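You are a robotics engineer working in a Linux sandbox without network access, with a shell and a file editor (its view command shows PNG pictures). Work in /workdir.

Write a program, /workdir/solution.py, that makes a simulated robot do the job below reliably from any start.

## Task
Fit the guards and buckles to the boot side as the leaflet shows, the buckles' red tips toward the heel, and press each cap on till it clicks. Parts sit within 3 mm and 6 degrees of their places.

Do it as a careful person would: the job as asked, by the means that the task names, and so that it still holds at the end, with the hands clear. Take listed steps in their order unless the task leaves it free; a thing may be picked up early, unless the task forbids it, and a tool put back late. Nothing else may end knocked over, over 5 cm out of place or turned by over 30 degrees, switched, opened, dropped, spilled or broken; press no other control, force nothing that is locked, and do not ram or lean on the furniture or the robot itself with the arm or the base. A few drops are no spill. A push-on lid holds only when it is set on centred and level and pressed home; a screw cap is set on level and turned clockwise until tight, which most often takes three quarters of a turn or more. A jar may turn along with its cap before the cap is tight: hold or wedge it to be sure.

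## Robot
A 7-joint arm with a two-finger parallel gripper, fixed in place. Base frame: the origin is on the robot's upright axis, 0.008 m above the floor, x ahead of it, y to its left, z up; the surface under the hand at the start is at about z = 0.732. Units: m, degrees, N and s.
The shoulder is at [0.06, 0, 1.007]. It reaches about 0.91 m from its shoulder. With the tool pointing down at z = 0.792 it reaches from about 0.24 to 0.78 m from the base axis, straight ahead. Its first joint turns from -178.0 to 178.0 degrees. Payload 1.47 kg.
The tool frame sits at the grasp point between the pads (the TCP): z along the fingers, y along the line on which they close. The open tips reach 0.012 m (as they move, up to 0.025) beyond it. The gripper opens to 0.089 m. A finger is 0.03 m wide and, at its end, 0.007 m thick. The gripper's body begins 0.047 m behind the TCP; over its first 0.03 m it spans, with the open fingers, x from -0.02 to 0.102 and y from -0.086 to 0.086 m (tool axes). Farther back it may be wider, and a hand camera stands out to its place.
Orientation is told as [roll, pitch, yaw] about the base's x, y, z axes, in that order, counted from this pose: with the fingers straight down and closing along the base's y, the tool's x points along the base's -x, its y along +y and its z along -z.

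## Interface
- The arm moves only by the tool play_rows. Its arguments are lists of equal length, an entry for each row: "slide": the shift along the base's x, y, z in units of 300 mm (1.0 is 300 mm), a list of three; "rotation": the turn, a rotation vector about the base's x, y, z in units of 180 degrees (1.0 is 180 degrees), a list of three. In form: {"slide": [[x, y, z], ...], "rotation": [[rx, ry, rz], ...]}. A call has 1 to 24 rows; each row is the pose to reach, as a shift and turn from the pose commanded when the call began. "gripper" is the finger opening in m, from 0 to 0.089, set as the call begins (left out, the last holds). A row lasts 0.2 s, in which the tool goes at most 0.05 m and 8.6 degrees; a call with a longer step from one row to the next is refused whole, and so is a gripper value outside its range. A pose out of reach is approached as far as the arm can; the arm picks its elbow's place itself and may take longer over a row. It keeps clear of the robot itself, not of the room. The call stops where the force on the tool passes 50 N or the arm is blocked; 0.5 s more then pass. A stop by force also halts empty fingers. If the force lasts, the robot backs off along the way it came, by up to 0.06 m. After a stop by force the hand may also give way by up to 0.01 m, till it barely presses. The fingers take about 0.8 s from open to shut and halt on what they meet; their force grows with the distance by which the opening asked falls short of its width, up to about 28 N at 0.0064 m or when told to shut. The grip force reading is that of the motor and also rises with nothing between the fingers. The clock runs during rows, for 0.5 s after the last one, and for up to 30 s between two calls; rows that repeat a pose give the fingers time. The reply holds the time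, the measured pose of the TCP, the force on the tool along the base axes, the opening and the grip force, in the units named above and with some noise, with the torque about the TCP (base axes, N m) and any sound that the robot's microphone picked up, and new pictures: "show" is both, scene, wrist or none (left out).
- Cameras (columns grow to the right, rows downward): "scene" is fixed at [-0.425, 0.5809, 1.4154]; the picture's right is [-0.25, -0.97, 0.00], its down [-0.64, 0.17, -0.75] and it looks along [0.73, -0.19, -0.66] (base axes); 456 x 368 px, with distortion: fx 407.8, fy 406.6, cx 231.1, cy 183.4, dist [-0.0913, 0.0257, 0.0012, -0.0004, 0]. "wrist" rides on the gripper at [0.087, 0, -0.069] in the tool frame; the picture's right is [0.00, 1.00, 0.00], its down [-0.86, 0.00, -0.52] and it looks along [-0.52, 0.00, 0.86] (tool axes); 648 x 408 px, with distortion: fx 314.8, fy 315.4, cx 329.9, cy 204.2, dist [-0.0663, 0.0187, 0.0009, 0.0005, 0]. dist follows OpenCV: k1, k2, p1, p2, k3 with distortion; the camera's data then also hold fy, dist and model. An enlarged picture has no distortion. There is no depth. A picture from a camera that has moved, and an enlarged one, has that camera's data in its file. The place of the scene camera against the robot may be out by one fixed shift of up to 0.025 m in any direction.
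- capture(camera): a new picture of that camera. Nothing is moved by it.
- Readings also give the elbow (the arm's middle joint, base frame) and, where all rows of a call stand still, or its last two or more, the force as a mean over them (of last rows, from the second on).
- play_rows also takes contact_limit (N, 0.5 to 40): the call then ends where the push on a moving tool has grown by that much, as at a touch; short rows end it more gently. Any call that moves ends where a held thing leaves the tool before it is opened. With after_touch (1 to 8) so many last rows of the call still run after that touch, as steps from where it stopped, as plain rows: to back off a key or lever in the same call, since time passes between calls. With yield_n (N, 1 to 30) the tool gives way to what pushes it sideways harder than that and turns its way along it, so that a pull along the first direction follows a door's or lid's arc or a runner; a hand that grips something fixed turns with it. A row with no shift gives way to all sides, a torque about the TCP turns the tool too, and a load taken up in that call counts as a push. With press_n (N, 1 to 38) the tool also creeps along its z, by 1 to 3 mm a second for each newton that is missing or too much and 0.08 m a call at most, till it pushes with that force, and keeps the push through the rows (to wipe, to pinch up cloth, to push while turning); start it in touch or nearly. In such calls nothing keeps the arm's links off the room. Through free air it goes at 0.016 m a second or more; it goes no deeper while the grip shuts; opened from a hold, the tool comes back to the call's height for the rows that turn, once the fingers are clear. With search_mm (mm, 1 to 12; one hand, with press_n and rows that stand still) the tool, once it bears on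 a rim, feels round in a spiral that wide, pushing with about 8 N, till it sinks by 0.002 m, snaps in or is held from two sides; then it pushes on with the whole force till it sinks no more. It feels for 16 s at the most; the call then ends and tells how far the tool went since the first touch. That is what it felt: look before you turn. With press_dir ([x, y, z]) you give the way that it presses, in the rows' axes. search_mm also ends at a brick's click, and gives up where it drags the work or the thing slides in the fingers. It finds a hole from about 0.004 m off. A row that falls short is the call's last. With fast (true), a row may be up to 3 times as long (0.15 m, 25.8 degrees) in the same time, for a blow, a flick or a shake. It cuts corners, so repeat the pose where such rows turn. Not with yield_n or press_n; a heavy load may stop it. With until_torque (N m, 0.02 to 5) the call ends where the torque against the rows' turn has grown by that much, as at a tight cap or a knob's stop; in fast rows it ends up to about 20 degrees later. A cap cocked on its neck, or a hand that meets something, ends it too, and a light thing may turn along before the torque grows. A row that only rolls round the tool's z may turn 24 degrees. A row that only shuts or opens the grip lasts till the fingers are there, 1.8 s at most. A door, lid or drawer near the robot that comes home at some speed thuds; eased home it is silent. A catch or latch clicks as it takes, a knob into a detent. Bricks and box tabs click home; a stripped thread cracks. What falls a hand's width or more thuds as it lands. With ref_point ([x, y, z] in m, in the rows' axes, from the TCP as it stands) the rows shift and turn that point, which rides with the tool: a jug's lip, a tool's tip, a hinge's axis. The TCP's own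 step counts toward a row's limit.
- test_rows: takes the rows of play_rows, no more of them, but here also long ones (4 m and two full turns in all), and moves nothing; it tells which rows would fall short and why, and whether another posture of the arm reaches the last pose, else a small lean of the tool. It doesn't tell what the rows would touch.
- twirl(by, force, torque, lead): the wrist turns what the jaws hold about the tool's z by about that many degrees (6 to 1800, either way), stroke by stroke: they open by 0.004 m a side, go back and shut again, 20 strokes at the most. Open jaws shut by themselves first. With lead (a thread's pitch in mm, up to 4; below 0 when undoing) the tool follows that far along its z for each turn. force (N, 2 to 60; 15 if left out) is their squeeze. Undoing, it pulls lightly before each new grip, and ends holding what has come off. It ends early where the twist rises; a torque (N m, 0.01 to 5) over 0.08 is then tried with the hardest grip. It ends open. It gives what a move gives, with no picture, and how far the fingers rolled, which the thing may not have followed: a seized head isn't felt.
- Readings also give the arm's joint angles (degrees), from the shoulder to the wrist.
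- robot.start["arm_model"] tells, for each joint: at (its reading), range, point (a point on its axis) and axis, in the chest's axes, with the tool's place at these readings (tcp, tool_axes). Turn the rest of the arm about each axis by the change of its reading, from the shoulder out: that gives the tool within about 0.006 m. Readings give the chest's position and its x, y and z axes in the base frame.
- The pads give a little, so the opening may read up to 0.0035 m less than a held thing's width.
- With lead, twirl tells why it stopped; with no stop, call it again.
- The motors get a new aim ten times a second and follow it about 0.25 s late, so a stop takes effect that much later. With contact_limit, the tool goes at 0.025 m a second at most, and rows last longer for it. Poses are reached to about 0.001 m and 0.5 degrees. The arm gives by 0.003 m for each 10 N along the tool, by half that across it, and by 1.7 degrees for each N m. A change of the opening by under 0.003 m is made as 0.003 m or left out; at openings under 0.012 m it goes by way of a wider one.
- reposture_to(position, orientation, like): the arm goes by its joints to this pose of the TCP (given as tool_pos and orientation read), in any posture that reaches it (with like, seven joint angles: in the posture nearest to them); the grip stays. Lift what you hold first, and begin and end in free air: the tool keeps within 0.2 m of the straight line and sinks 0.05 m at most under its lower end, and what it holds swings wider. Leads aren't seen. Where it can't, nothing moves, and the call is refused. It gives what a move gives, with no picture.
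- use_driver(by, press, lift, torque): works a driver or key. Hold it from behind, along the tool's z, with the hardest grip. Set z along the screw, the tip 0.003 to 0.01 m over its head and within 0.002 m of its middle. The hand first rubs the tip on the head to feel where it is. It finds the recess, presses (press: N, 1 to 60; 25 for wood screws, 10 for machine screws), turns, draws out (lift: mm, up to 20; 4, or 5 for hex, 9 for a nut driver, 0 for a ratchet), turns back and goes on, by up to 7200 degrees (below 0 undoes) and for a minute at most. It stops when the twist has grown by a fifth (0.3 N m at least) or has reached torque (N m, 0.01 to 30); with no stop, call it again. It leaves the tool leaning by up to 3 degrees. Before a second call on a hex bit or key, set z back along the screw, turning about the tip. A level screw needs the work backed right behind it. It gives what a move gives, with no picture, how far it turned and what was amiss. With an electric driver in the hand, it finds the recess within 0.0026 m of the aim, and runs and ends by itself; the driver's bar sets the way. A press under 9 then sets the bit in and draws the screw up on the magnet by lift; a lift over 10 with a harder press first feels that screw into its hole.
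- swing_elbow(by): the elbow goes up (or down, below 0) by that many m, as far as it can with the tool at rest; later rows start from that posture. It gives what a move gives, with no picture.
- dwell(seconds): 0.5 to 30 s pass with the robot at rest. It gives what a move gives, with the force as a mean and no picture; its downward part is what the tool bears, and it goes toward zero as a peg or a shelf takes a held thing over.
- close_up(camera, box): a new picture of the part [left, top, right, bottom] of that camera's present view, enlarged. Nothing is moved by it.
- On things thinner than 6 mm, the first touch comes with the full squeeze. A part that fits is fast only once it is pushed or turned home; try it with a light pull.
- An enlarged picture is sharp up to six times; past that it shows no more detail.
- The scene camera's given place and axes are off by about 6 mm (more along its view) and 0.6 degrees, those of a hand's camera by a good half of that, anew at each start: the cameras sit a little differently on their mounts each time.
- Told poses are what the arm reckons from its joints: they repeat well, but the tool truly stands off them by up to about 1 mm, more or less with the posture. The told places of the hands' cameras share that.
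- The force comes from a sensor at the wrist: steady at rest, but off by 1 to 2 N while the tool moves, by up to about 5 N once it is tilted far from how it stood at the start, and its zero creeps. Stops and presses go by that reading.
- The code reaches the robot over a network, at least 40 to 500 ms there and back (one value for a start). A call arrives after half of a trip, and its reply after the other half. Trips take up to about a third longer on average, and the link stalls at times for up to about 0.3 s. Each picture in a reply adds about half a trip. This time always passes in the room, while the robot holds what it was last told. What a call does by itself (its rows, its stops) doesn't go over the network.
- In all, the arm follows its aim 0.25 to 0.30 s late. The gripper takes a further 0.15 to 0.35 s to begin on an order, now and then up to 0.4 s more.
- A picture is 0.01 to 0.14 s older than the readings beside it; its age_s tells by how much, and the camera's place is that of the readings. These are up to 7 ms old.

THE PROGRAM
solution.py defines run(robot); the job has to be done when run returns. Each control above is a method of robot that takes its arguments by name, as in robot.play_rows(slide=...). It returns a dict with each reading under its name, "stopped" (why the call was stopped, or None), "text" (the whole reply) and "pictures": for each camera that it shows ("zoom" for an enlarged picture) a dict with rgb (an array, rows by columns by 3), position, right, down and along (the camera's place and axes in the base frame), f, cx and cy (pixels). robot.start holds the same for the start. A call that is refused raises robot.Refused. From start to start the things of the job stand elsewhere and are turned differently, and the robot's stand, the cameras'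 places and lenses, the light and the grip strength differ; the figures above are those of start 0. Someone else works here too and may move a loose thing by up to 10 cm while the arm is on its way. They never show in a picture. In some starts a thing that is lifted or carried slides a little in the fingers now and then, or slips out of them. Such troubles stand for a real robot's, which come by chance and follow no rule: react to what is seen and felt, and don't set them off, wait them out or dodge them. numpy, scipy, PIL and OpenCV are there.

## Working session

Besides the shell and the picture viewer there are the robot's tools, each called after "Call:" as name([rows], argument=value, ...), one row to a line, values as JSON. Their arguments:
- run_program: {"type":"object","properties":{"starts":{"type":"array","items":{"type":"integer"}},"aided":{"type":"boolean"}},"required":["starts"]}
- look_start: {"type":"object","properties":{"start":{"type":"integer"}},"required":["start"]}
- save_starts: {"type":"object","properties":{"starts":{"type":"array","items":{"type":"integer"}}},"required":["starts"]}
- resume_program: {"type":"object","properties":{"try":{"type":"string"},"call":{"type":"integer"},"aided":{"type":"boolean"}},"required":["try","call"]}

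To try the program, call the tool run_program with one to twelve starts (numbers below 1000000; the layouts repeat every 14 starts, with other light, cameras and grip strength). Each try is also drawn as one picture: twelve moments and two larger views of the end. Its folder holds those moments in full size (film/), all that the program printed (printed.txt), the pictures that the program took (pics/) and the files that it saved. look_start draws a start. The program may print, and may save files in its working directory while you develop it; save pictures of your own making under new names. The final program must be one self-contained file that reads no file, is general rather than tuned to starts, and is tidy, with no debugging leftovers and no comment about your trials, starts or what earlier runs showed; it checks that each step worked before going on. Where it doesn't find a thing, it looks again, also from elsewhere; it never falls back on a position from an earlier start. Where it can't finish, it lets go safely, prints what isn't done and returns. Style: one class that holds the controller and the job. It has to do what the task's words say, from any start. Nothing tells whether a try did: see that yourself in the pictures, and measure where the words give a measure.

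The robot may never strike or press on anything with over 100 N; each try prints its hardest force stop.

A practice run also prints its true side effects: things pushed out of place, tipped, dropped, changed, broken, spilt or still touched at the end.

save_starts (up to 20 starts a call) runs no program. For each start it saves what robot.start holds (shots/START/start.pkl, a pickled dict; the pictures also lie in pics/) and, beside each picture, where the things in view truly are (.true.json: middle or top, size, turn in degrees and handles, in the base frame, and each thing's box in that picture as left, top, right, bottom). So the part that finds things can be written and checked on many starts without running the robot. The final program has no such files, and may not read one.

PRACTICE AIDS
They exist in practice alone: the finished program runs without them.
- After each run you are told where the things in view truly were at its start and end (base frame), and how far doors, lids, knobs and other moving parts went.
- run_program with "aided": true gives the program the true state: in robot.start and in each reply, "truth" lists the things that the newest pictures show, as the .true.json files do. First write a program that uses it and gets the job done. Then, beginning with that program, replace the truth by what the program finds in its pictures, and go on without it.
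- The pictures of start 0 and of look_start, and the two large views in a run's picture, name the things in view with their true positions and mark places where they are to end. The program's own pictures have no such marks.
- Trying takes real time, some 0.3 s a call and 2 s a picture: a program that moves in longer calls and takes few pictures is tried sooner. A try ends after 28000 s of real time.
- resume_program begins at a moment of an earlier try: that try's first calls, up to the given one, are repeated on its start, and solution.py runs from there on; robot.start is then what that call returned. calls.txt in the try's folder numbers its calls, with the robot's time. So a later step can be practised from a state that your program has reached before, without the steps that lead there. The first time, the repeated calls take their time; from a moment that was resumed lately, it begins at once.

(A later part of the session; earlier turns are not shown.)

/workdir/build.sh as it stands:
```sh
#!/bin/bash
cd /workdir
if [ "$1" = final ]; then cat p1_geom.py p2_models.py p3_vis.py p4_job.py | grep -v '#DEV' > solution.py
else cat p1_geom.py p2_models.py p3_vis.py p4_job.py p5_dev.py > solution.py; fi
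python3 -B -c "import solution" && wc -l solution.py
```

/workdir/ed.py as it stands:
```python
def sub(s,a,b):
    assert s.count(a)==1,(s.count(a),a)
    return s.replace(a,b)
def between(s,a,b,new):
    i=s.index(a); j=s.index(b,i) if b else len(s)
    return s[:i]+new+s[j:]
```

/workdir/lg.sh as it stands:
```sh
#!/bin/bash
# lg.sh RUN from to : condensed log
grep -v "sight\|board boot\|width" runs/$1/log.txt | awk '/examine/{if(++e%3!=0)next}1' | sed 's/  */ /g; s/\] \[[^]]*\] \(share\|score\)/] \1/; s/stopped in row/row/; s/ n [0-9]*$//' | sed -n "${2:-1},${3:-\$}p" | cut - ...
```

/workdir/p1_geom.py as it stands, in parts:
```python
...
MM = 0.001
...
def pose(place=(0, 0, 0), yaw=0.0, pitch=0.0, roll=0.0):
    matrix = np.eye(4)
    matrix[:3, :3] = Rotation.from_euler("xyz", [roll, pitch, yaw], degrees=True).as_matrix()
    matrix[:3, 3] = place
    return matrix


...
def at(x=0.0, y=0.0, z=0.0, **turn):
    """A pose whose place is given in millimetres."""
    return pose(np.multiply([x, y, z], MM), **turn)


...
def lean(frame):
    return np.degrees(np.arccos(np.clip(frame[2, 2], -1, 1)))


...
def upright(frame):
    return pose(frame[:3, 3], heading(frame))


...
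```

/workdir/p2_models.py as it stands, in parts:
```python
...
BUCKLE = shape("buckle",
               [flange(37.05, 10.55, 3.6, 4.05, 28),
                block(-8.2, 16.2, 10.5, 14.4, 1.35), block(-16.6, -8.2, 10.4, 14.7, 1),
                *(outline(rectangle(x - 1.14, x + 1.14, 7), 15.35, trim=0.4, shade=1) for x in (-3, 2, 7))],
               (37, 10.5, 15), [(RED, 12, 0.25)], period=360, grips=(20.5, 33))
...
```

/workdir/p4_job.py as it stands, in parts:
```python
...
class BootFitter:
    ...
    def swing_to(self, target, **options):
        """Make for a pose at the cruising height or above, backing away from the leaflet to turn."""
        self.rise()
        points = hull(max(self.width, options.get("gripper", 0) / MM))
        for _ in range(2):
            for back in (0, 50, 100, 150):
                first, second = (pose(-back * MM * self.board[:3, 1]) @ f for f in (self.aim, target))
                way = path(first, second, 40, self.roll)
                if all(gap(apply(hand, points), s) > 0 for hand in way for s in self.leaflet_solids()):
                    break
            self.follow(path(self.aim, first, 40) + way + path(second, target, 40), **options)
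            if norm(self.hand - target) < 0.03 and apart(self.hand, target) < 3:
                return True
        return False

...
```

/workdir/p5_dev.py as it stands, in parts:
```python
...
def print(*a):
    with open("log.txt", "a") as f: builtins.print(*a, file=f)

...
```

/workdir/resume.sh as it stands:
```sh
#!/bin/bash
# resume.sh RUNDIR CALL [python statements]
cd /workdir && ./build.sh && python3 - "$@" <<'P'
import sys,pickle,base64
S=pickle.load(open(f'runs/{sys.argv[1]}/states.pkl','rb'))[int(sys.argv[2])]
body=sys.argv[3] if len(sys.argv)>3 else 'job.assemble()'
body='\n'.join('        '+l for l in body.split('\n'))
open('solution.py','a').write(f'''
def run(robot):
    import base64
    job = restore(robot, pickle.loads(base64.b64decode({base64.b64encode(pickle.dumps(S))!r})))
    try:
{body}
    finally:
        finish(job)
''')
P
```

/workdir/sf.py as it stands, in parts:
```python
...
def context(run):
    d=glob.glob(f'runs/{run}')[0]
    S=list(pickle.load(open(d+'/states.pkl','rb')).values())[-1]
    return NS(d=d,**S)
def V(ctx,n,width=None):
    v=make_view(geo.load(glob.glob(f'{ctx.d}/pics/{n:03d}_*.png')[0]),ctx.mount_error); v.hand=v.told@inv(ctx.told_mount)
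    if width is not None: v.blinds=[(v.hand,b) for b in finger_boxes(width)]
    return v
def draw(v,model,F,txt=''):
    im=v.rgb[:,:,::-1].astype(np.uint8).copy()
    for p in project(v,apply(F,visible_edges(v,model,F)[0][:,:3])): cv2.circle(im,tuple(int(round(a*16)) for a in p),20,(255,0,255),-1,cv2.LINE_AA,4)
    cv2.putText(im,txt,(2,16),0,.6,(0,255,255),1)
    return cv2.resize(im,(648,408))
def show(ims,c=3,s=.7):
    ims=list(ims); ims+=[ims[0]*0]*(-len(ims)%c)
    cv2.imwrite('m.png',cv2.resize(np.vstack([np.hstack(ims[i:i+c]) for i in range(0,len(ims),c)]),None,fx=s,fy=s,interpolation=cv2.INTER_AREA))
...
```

```bash
cd /workdir && ./lg.sh 032_start117 | head -50
```

```text
 [2] c7 examine buckle: at [-140.1 111.8 -6. ] 92 lean 96 d [-14.1 10.8 2. ] score 0.44
== call 7 seat 8 buckle 563.9
pick buckle 563.9 [-179. -0. 0.] [ 11.5 0. -29.7] 47 137.7
 [3] c10 measure buckle: at [-139.8 111.7 -7.3] 91 lean 91 d [-0.1 -1.3 0.4] score 0.47
 [6] c16 examine buckle: at [-139.7 111.7 -7. ] 93 lean 89 d [ 0.4 -0.1 1. ] score 0.55
pick buckle 605.0 [-179. -0. 0.] [ 11.5 0. -29.7] 47 118.8
 down [-0.1 -0.52 -0.18] [24.1, 26.8, -10.8, 114.7, 7.6, 39.2, 110.7] None
 STOP 642.6 row 3: the held thing left the tool; the commanded pose is now the measured one 24.099999999999998 None [-119.34 112.4
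the buckle slipped out of the fingers; looking again
 [7] c28 measure buckle: at [-35.3 -65.3 0.1] -5 lean 0 d [2.7 0.8 0.1] score 0.06
 [10] c37 examine buckle: at [-36.8 -68.3 1.3] 180 lean 12 d [-25.8 8.1 -8.7] score 0.11
 [13] c43 examine buckle: at [-35.4 -69.3 -3.3] -179 lean 24 d [ 2.6 -3.6 -13.3] score 0.12
 [16] c51 examine buckle: at [425.3 60.4 -11.3] 159 lean 82 d [ 2.4 28.8 -7.3] score 0.04
 [17] c55 measure buckle: at [-17.3 -64.5 0.1] -1 lean 1 d [-0.6 0.3 0.1] score 0.05
 [18] c56 measure buckle: at [-35.6 -64.3 0.4] -3 lean 1 d [-0.8 -0.2 0.4] score 0.07
 [21] c67 examine buckle: at [438.8 12.4 -8.6] -138 lean 103 d [ 7.4 -2.1 -4.6] score 0.03
survey 793.5 0 ['buckle']
== call 67 seat 8 buckle 793.5
no buckle was found; looking again
 elbow False [94.4, 49.0, -110.2, 135.3, 47.3, 73.5, 61.7] [-4.1, -13.2, -0.1, 139.1, 0.3, 54.1, 99.2]
 [22] c75 measure buckle: at [-38. -66.2 -0.1] -7 lean 0 d [ 0.5 -0.3 -0.1] score 0.06
 [25] c84 examine buckle: at [420.5 63.1 -14.1] 173 lean 78 d [ -1.5 31.5 -10.1] score 0.04
 [28] c90 examine buckle: at [-35.7 -68.3 -0.8] 180 lean 6 d [-24. 8.1 -10.8] score 0.12
 elbow False [-68.0, -27.1, 59.5, 137.8, 26.9, 59.6, 77.7] [-5.1, -13.2, 0.9, 139.1, 0.4, 54.2, 99.0]
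 [31] c100 examine buckle: at [-37.5 -68.8 0.1] 179 lean 5 d [ 1. -3.1 -9.9] score 0.12
 [32] c104 measure buckle: at [-16.1 -64.6 0. ] -1 lean 0 d [-0.9 0.2 0. ] score 0.05
 [33] c105 measure buckle: at [-36. -63.7 0.4] -2 lean 1 d [-0.9 0.1 0.4] score 0.06
 elbow False [38.1, -17.5, -40.2, 138.9, -13.6, 55.3, -69.4] [-3.2, -13.4, -0.8, 139.3, -0.4, 53.9, -79.9]
 [36] c118 examine buckle: at [413.5 -1.1 -14.2] -138 lean 84 d [-18. -15.5 -10.2] score 0.04
survey 983.6 0 ['buckle']
== call 118 seat 8 buckle 983.6
no buckle was found; looking again
 [37] c124 measure buckle: at [-35. -65.4 0.1] -5 lean 0 d [2.7 1.4 0.1] score 0.07
 [40] c133 examine buckle: at [423. 60. -5.8] 178 lean 101 d [ 0.3 27.7 -1.8] score 0.04
 [43] c139 examine buckle: at [-35.3 -69.2 -3.6] -179 lean 23 d [ 2.5 -2.8 -13.6] score 0.12
 elbow False [-72.2, -30.8, 62.7, 137.6, 31.1, 61.5, 74.3] [-4.4, -13.3, 0.2, 139.2, 0.3, 54.0, 98.9]
 [46] c149 examine buckle: at [-38.3 -59.8 0.5] 179 lean 17 d [-23.8 6.4 -9.5] score 0.13
 [47] c153 measure buckle: at [-15.6 -64.4 0.1] -1 lean 0 d [-1. -0.6 0.1] score 0.05
 [48] c154 measure buckle: at [-35.2 -63.9 0.1] -5 lean 1 d [-0.4 -0.4 0.1] score 0.07
 elbow False [43.4, -18.7, -45.1, 138.5, -15.9, 56.2, -67.4] [-4.0, -13.3, -0.1, 139.1, -0.1, 54.2, -80.5]
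 [51] c167 examine buckle: at [415.5 2.7 -11.2] -138 lean 83 d [-15.6 -11.2 -7.2] score 0.04
survey 1173.6 0 ['buckle']
== call 167 seat 8 buckle 1173.6
no buckle was found; looking again
 [52] c173 measure buckle: at [-34.8 -65.3 -0.1] -5 lean 0 d [ 2.3 1.1 -0.1] score 0.06
 [55] c182 examine buckle: at [423.5 57.1 -16.5] 161 lean 34 d [ 1.3 24.5 -12.5] score 0.04
 [58] c188 examine buckle: at [-33.2 -68.4 -0.6] 180 lean 0 d [-23.2 8.1 -10.6] score 0.11
 elbow False [-69.0, -28.0, 60.2, 137.9, 28.1, 60.1, 76.7] [-4.5, -13.4, 0.3, 139.4, 0.3, 54.0, 99.2]
 [61] c198 examine buckle: at [-37.7 -69. -0.2] 180 lean 7 d [ -0.4 -3. -10.2] score 0.12
 [62] c202 measure buckle: at [-17. -66.5 0.1] -10 lean 1 d [-1.7 -1.9 0.1] score 0.04
```

```bash
cd /workdir && grep -n "width\|STOP" runs/032_start117/log.txt | cut -c1-220; cat > t.py <<'E'
exec(open('sf.py').read())
c=context('032_start117')
Z=sorted(int(f.split('/')[-1].split('_')[0]) for f in glob.glob(c.d+'/pics/*wrist.json')); print(Z[:14])
ims=[draw(V(c,n),BUCKLE,c.board@at(-140,112,-18,yaw=68)@at(0,0,900),str(n)) for n in Z[1:9]]
show(ims[1:5],2,1)
E
python3 t.py
```

```text
12:   width 32.8 [0.6, 0.9, -0.6]
13:   STOP 642.6 stopped in row 3: the held thing left the tool; the commanded pose is now the measured one 24.099999999999998 None [-119.34  112.42   62.67]
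[346, 372, 374, 378, 394, 404, 409, 411, 423, 425, 429, 446, 456, 461]
```

View /workdir/m.png

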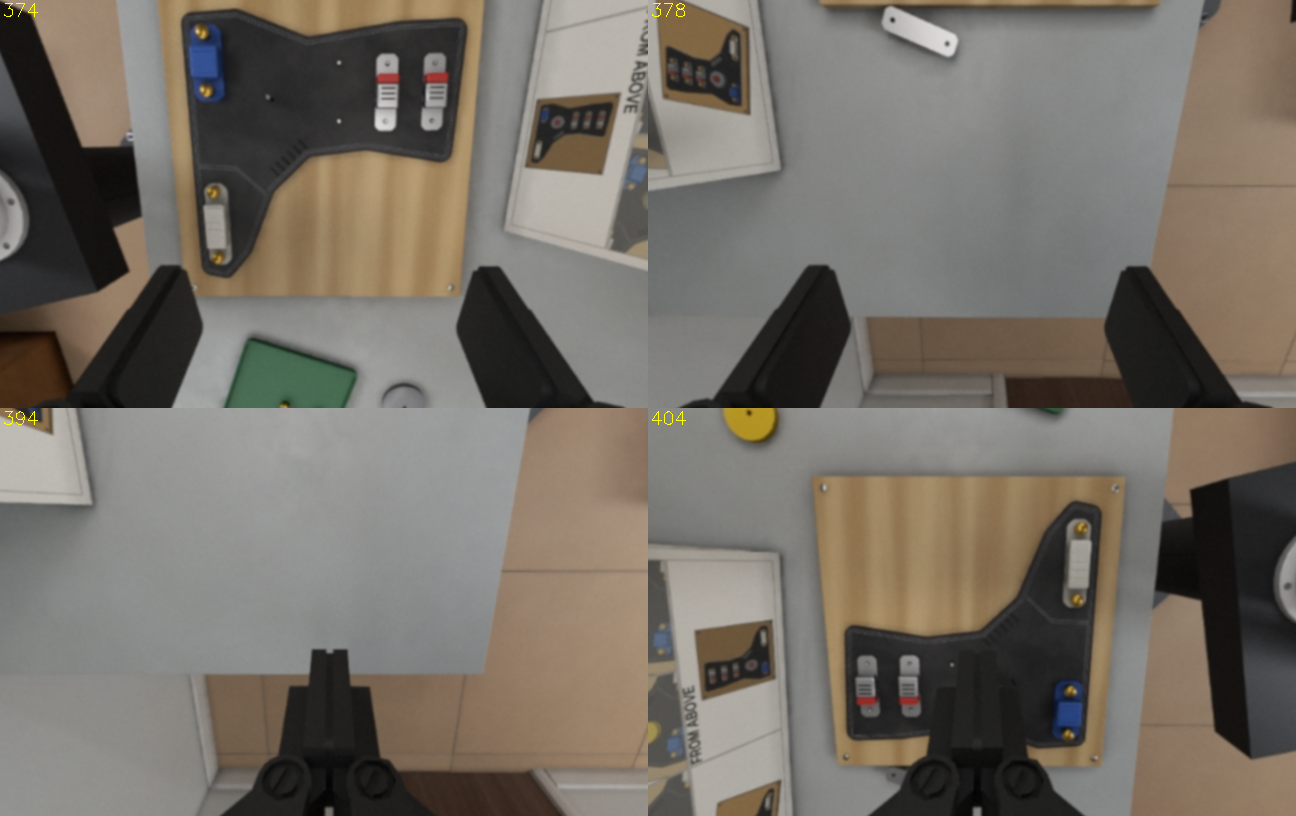

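```bash
cd /workdir && cat > t.py <<'E'
import re,glob,numpy as np
for d in sorted(glob.glob('/workdir/runs/02[67]_start*')):
    out=[];n=0;t=0
    for l in open(d+'/log.txt'):
        if l.startswith('   width'): n+=1
        if l.startswith('pick'): t=float(re.search(r' (\d+\.\d) \[',l)[1])
        m=re.search(r'held (.*?): at \[(.*?)\].* d \[(.*?)\] \[(.*?)\].*score (\S+)',l)
        if m:
            v=np.array(m[3].split(),float); r=np.array(m[4].split(),float)
            if (abs(v).max()>2.3 or abs(r).max()>3) and 'pad' not in m[1]: out.append(f"{n}:{m[1].split()[-1]} {v[0]:.0f},{v[2]:.0f},{r[1]:.0f}°")
        if 'STOP' in l and 'left' in l: out.append(f'{n}:DROP+{float(l.split()[1])-t:.0f}s')
    print(d[-3:],n,' | '.join(out))
E
python3 t.py
```

```text
100 19 11:cap -6,9,-40° | 11:cap -1,-12,40° | 13:cap -6,10,-38° | 13:cap -1,-12,38° | 18:cap -6,11,-41° | 19:cap -6,10,-41° | 19:cap 0,-0,-7°
101 26 7:cap -6,9,-44° | 19:cap -7,9,-42° | 19:cap -1,-12,41° | 20:cap -7,9,-42° | 20:cap -1,-12,42° | 21:cap -7,9,-42° | 21:cap -1,-12,42°
102 22 16:cap -6,9,-49° | 16:cap -4,-11,49°
103 19 16:DROP+22s
104 25 4:cap -6,10,-43° | 4:cap 1,-0,-9° | 5:cap -6,8,-42° | 5:DROP+18s | 15:cap -5,8,-45° | 15:cap -2,-10,45° | 19:cap -7,9,-44° | 19:cap -1,-12,43° | 21:cap -7,8,-42° | 21:cap -1,-11,42°
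105 19 
106 23 2:DROP+18s | 3:DROP+13s | 18:cap -6,9,-46° | 18:cap -3,-11,45°
107 28 16:cap -6,10,-41° | 16:cap -1,-12,42° | 18:cap -6,10,-41° | 18:cap -2,-12,41° | 20:cap -6,10,-41° | 21:cap -8,10,-36° | 21:cap 0,-13,36° | 23:cap -6,10,-40° | 23:cap -2,-12,40° | 24:cap -7,10,-40° | 24:cap -1,-12,40° | 26:cap -6,10,-42° | 26:cap -2,-12,41° | 27:cap -6,10,-40° | 27:cap -1,-12,40°
108 32 3:cap -6,9,-40° | 3:cap -0,-11,40° | 8:cap -7,9,-36° | 8:cap 0,-12,36° | 18:cap -7,10,-36° | 18:cap 0,-13,36° | 20:DROP+10s | 21:cap -6,10,-42° | 21:cap -2,-12,42° | 22:cap -6,9,-40° | 22:cap -1,-11,40° | 24:cap -7,10,-36° | 24:cap 2,-2,-12° | 25:cap -6,9,-42° | 25:cap -2,-12,42° | 26:cap -7,10,-36° | 26:cap 0,-12,36° | 28:cap -6,9,-42° | 29:cap -7,10,-38° | 29:cap -1,-12,39° | 30:cap -6,9,-43° | 31:cap -8,10,-36° | 31:cap 0,-13,36°
109 22 15:cap -7,10,-39° | 15:cap -0,-12,39° | 17:cap -6,10,-39° | 17:cap -0,-12,39° | 18:cap -8,10,-36° | 18:cap 0,-12,36° | 20:cap -7,10,-40° | 20:cap -1,-12,40°
110 25 16:cap -6,9,-41° | 16:cap -1,-11,41° | 18:cap -8,9,-36° | 18:cap 1,-13,36° | 19:cap -7,9,-40° | 19:cap -0,-12,40°
111 21 17:cap -7,10,-42° | 17:cap -1,-13,42° | 19:cap -8,10,-38° | 19:cap 0,-13,38° | 21:cap -8,11,-40°
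112 21 18:DROP+12s
113 16 5:cap 0,-3,0° | 12:DROP+17s
114 20 
115 21 
116 21 17:DROP+11s
117 9 9:DROP+11s
118 20 
119 24 7:DROP+15s | 14:DROP+12s | 22:DROP+10s
121 28 3:DROP+14s | 10:DROP+23s
122 18 
123 18 
125 21 18:DROP+23s
```

```bash
cd /workdir && ./resume.sh 027_start117 303 'job.aim=job.hand; job.note(BUCKLE, job.examine(BUCKLE,(job.board@at(-126,101,-8))[:3,3])); job.fill(job.seats[8])'
```

```text
1233 solution.py
```

Call:
resume_program(try="027_start117", call=303)

```text
start 117: the program ran to its end; ended at 646 s after 41 calls; force stops 0; side effects: none; picture: runs/033_start117/film.png
truly, at the start (base frame, m): blue heel guard middle [0.553, 0.26, 0.748], turned -115.0 degrees; white toe slider middle [0.65, 0.386, 0.748], turned 87.0 degrees; lever buckle middle [0.599, 0.175, 0.749], turned 86.0 degrees; lever buckle middle [0.497, 0.187, 0.749], turned -33.0 degrees; lever buckle middle [0.359, 0.214, 0.749], turned -104.0 degrees; yellow ankle pad middle [0.637, -0.304, 0.745], turned 61.0 degrees; grey ankle disc middle [0.5, -0.369, 0.746], turned -21.0 degrees; brass rivet cap middle [0.335, -0.275, 0.751], turned -123.0 degrees; brass rivet cap middle [0.312, -0.311, 0.751], turned -123.0 degrees; brass rivet cap middle [0.289, -0.347, 0.751], turned -123.0 degrees; brass rivet cap middle [0.266, -0.383, 0.751], turned -123.0 degrees; brass rivet cap middle [0.371, -0.298, 0.751], turned -123.0 degrees; brass rivet cap middle [0.348, -0.334, 0.751], turned -123.0 degrees; brass rivet cap middle [0.325, -0.37, 0.751], turned -123.0 degrees; brass rivet cap middle [0.302, -0.407, 0.751], turned -123.0 degrees; brass rivet cap middle [0.408, -0.321, 0.751], turned -123.0 degrees
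truly, at the end (base frame, m): blue heel guard middle [0.382, 0.084, 0.766], turned -104.0 degrees; white toe slider middle [0.343, -0.079, 0.766], turned 77.0 degrees; lever buckle middle [0.505, 0.026, 0.767], turned -103.0 degrees; lever buckle middle [0.598, 0.004, 0.767], turned -103.0 degrees; lever buckle middle [0.552, 0.014, 0.767], turned -104.0 degrees; yellow ankle pad middle [0.637, -0.304, 0.745], turned 61.0 degrees; grey ankle disc middle [0.5, -0.369, 0.746], turned -21.0 degrees; brass rivet cap middle [0.351, -0.042, 0.768], turned -36.0 degrees; brass rivet cap middle [0.375, 0.058, 0.768], turned 137.0 degrees; brass rivet cap middle [0.388, 0.111, 0.768], turned 114.0 degrees; red ankle cap middle [0.361, -0.394, 0.751], turned -123.0 degrees; leaflet middle [0.81, 0.008, 0.874], turned -107.0 degrees; green rivet tray middle [0.337, -0.352, 0.746], turned -123.0 degrees
```

```bash
cd /workdir && ./lg.sh 033_start117 | head -50
```

```text
 [2] c7 examine buckle: at [-139.8 111.8 -6.9] 91 lean 90 d [-13.8 10.8 1.1] score 0.45
== call 7 seat 8 buckle 565.1
pick buckle 565.1 [-179. -0. 0.] [ 11.5 -0. -29.7] 47 120.4
 [3] c10 measure buckle: at [-140. 111.7 -7.4] 91 lean 90 d [-0.1 -0.5 -0.2] score 0.46
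 down [ 0.43 0.76 -0.78] [24.1, 26.9, -10.8, 114.7, 7.9, 39.1, 110.8] None
 [4] c15 held buckle: at [-139.5 111.7 32.5] 91 lean 89 d [ 0.6 -0.3 0.2] score 0.63
 put [-0. 0.08 13.94] 28 60 [3.2, -1.4, 0.5] [-60.6, 73.7, 34.9, 67.4, -161.3, -75.3, 54.1]
 elbow False [22.7, 17.0, -32.8, 106.6, -169.5, -59.5, 89.1] [-2.0, -13.5, -1.8, 139.5, -0.7, 53.8, -79.6]
pick buckle 623.6 [-90. -0. -0.] [ 0. 0. -20.1] 34.5 7.3
 [5] c27 measure buckle: at [141.6 100.1 -3.2] -90 lean 0 d [-0.1 1.6 -0.2] score 0.66
 down [-0.38 0.6 0.15] [-9.5, 15.6, -6.5, 130.9, 3.6, 33.7, -5.1] None
 [6] c33 held buckle: at [-5.4 69.4 32.9] -1 lean 1 d [0.1 0. 0. ] score 0.61
 in [-0.25 -0.08 0.16] [0.3, 0.9, -0.8] [-4.9, 13.5, 8.1, 133.3, -3.1, 33.8, -71.5] None
 [7] c37 held buckle: at [-6.5 69.1 0.4] 0 lean 0 d [-0.1 0.3 -0.1] score 0.52
 seated [-0.37 0.24 0.08]
 [8] c41 measure buckle: at [-6.2 69.1 0.3] 0 lean 0 d [-0.2 0.1 0.3] score 0.67
DONE xxxxxxxxx---------
```

```bash
cd /workdir && python3 - <<'E'
from ed import *
s=open('p4_job.py').read()
s=sub(s,'''            for back in (0, 50, 100, 150):
                first, second = (pose(-back * MM * self.board[:3, 1]) @ f for f in (self.aim, target))
''','''            ends = [upright(hand) if lean(hand) > 35 else hand for hand in (self.aim, target)]
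            for back in (0, 50, 100, 150):
                first, second = (pose(-back * MM * self.board[:3, 1]) @ hand for hand in ends)
''')
open('p4_job.py','w').write(s)
E
./build.sh
```

```text
1234 solution.py
```

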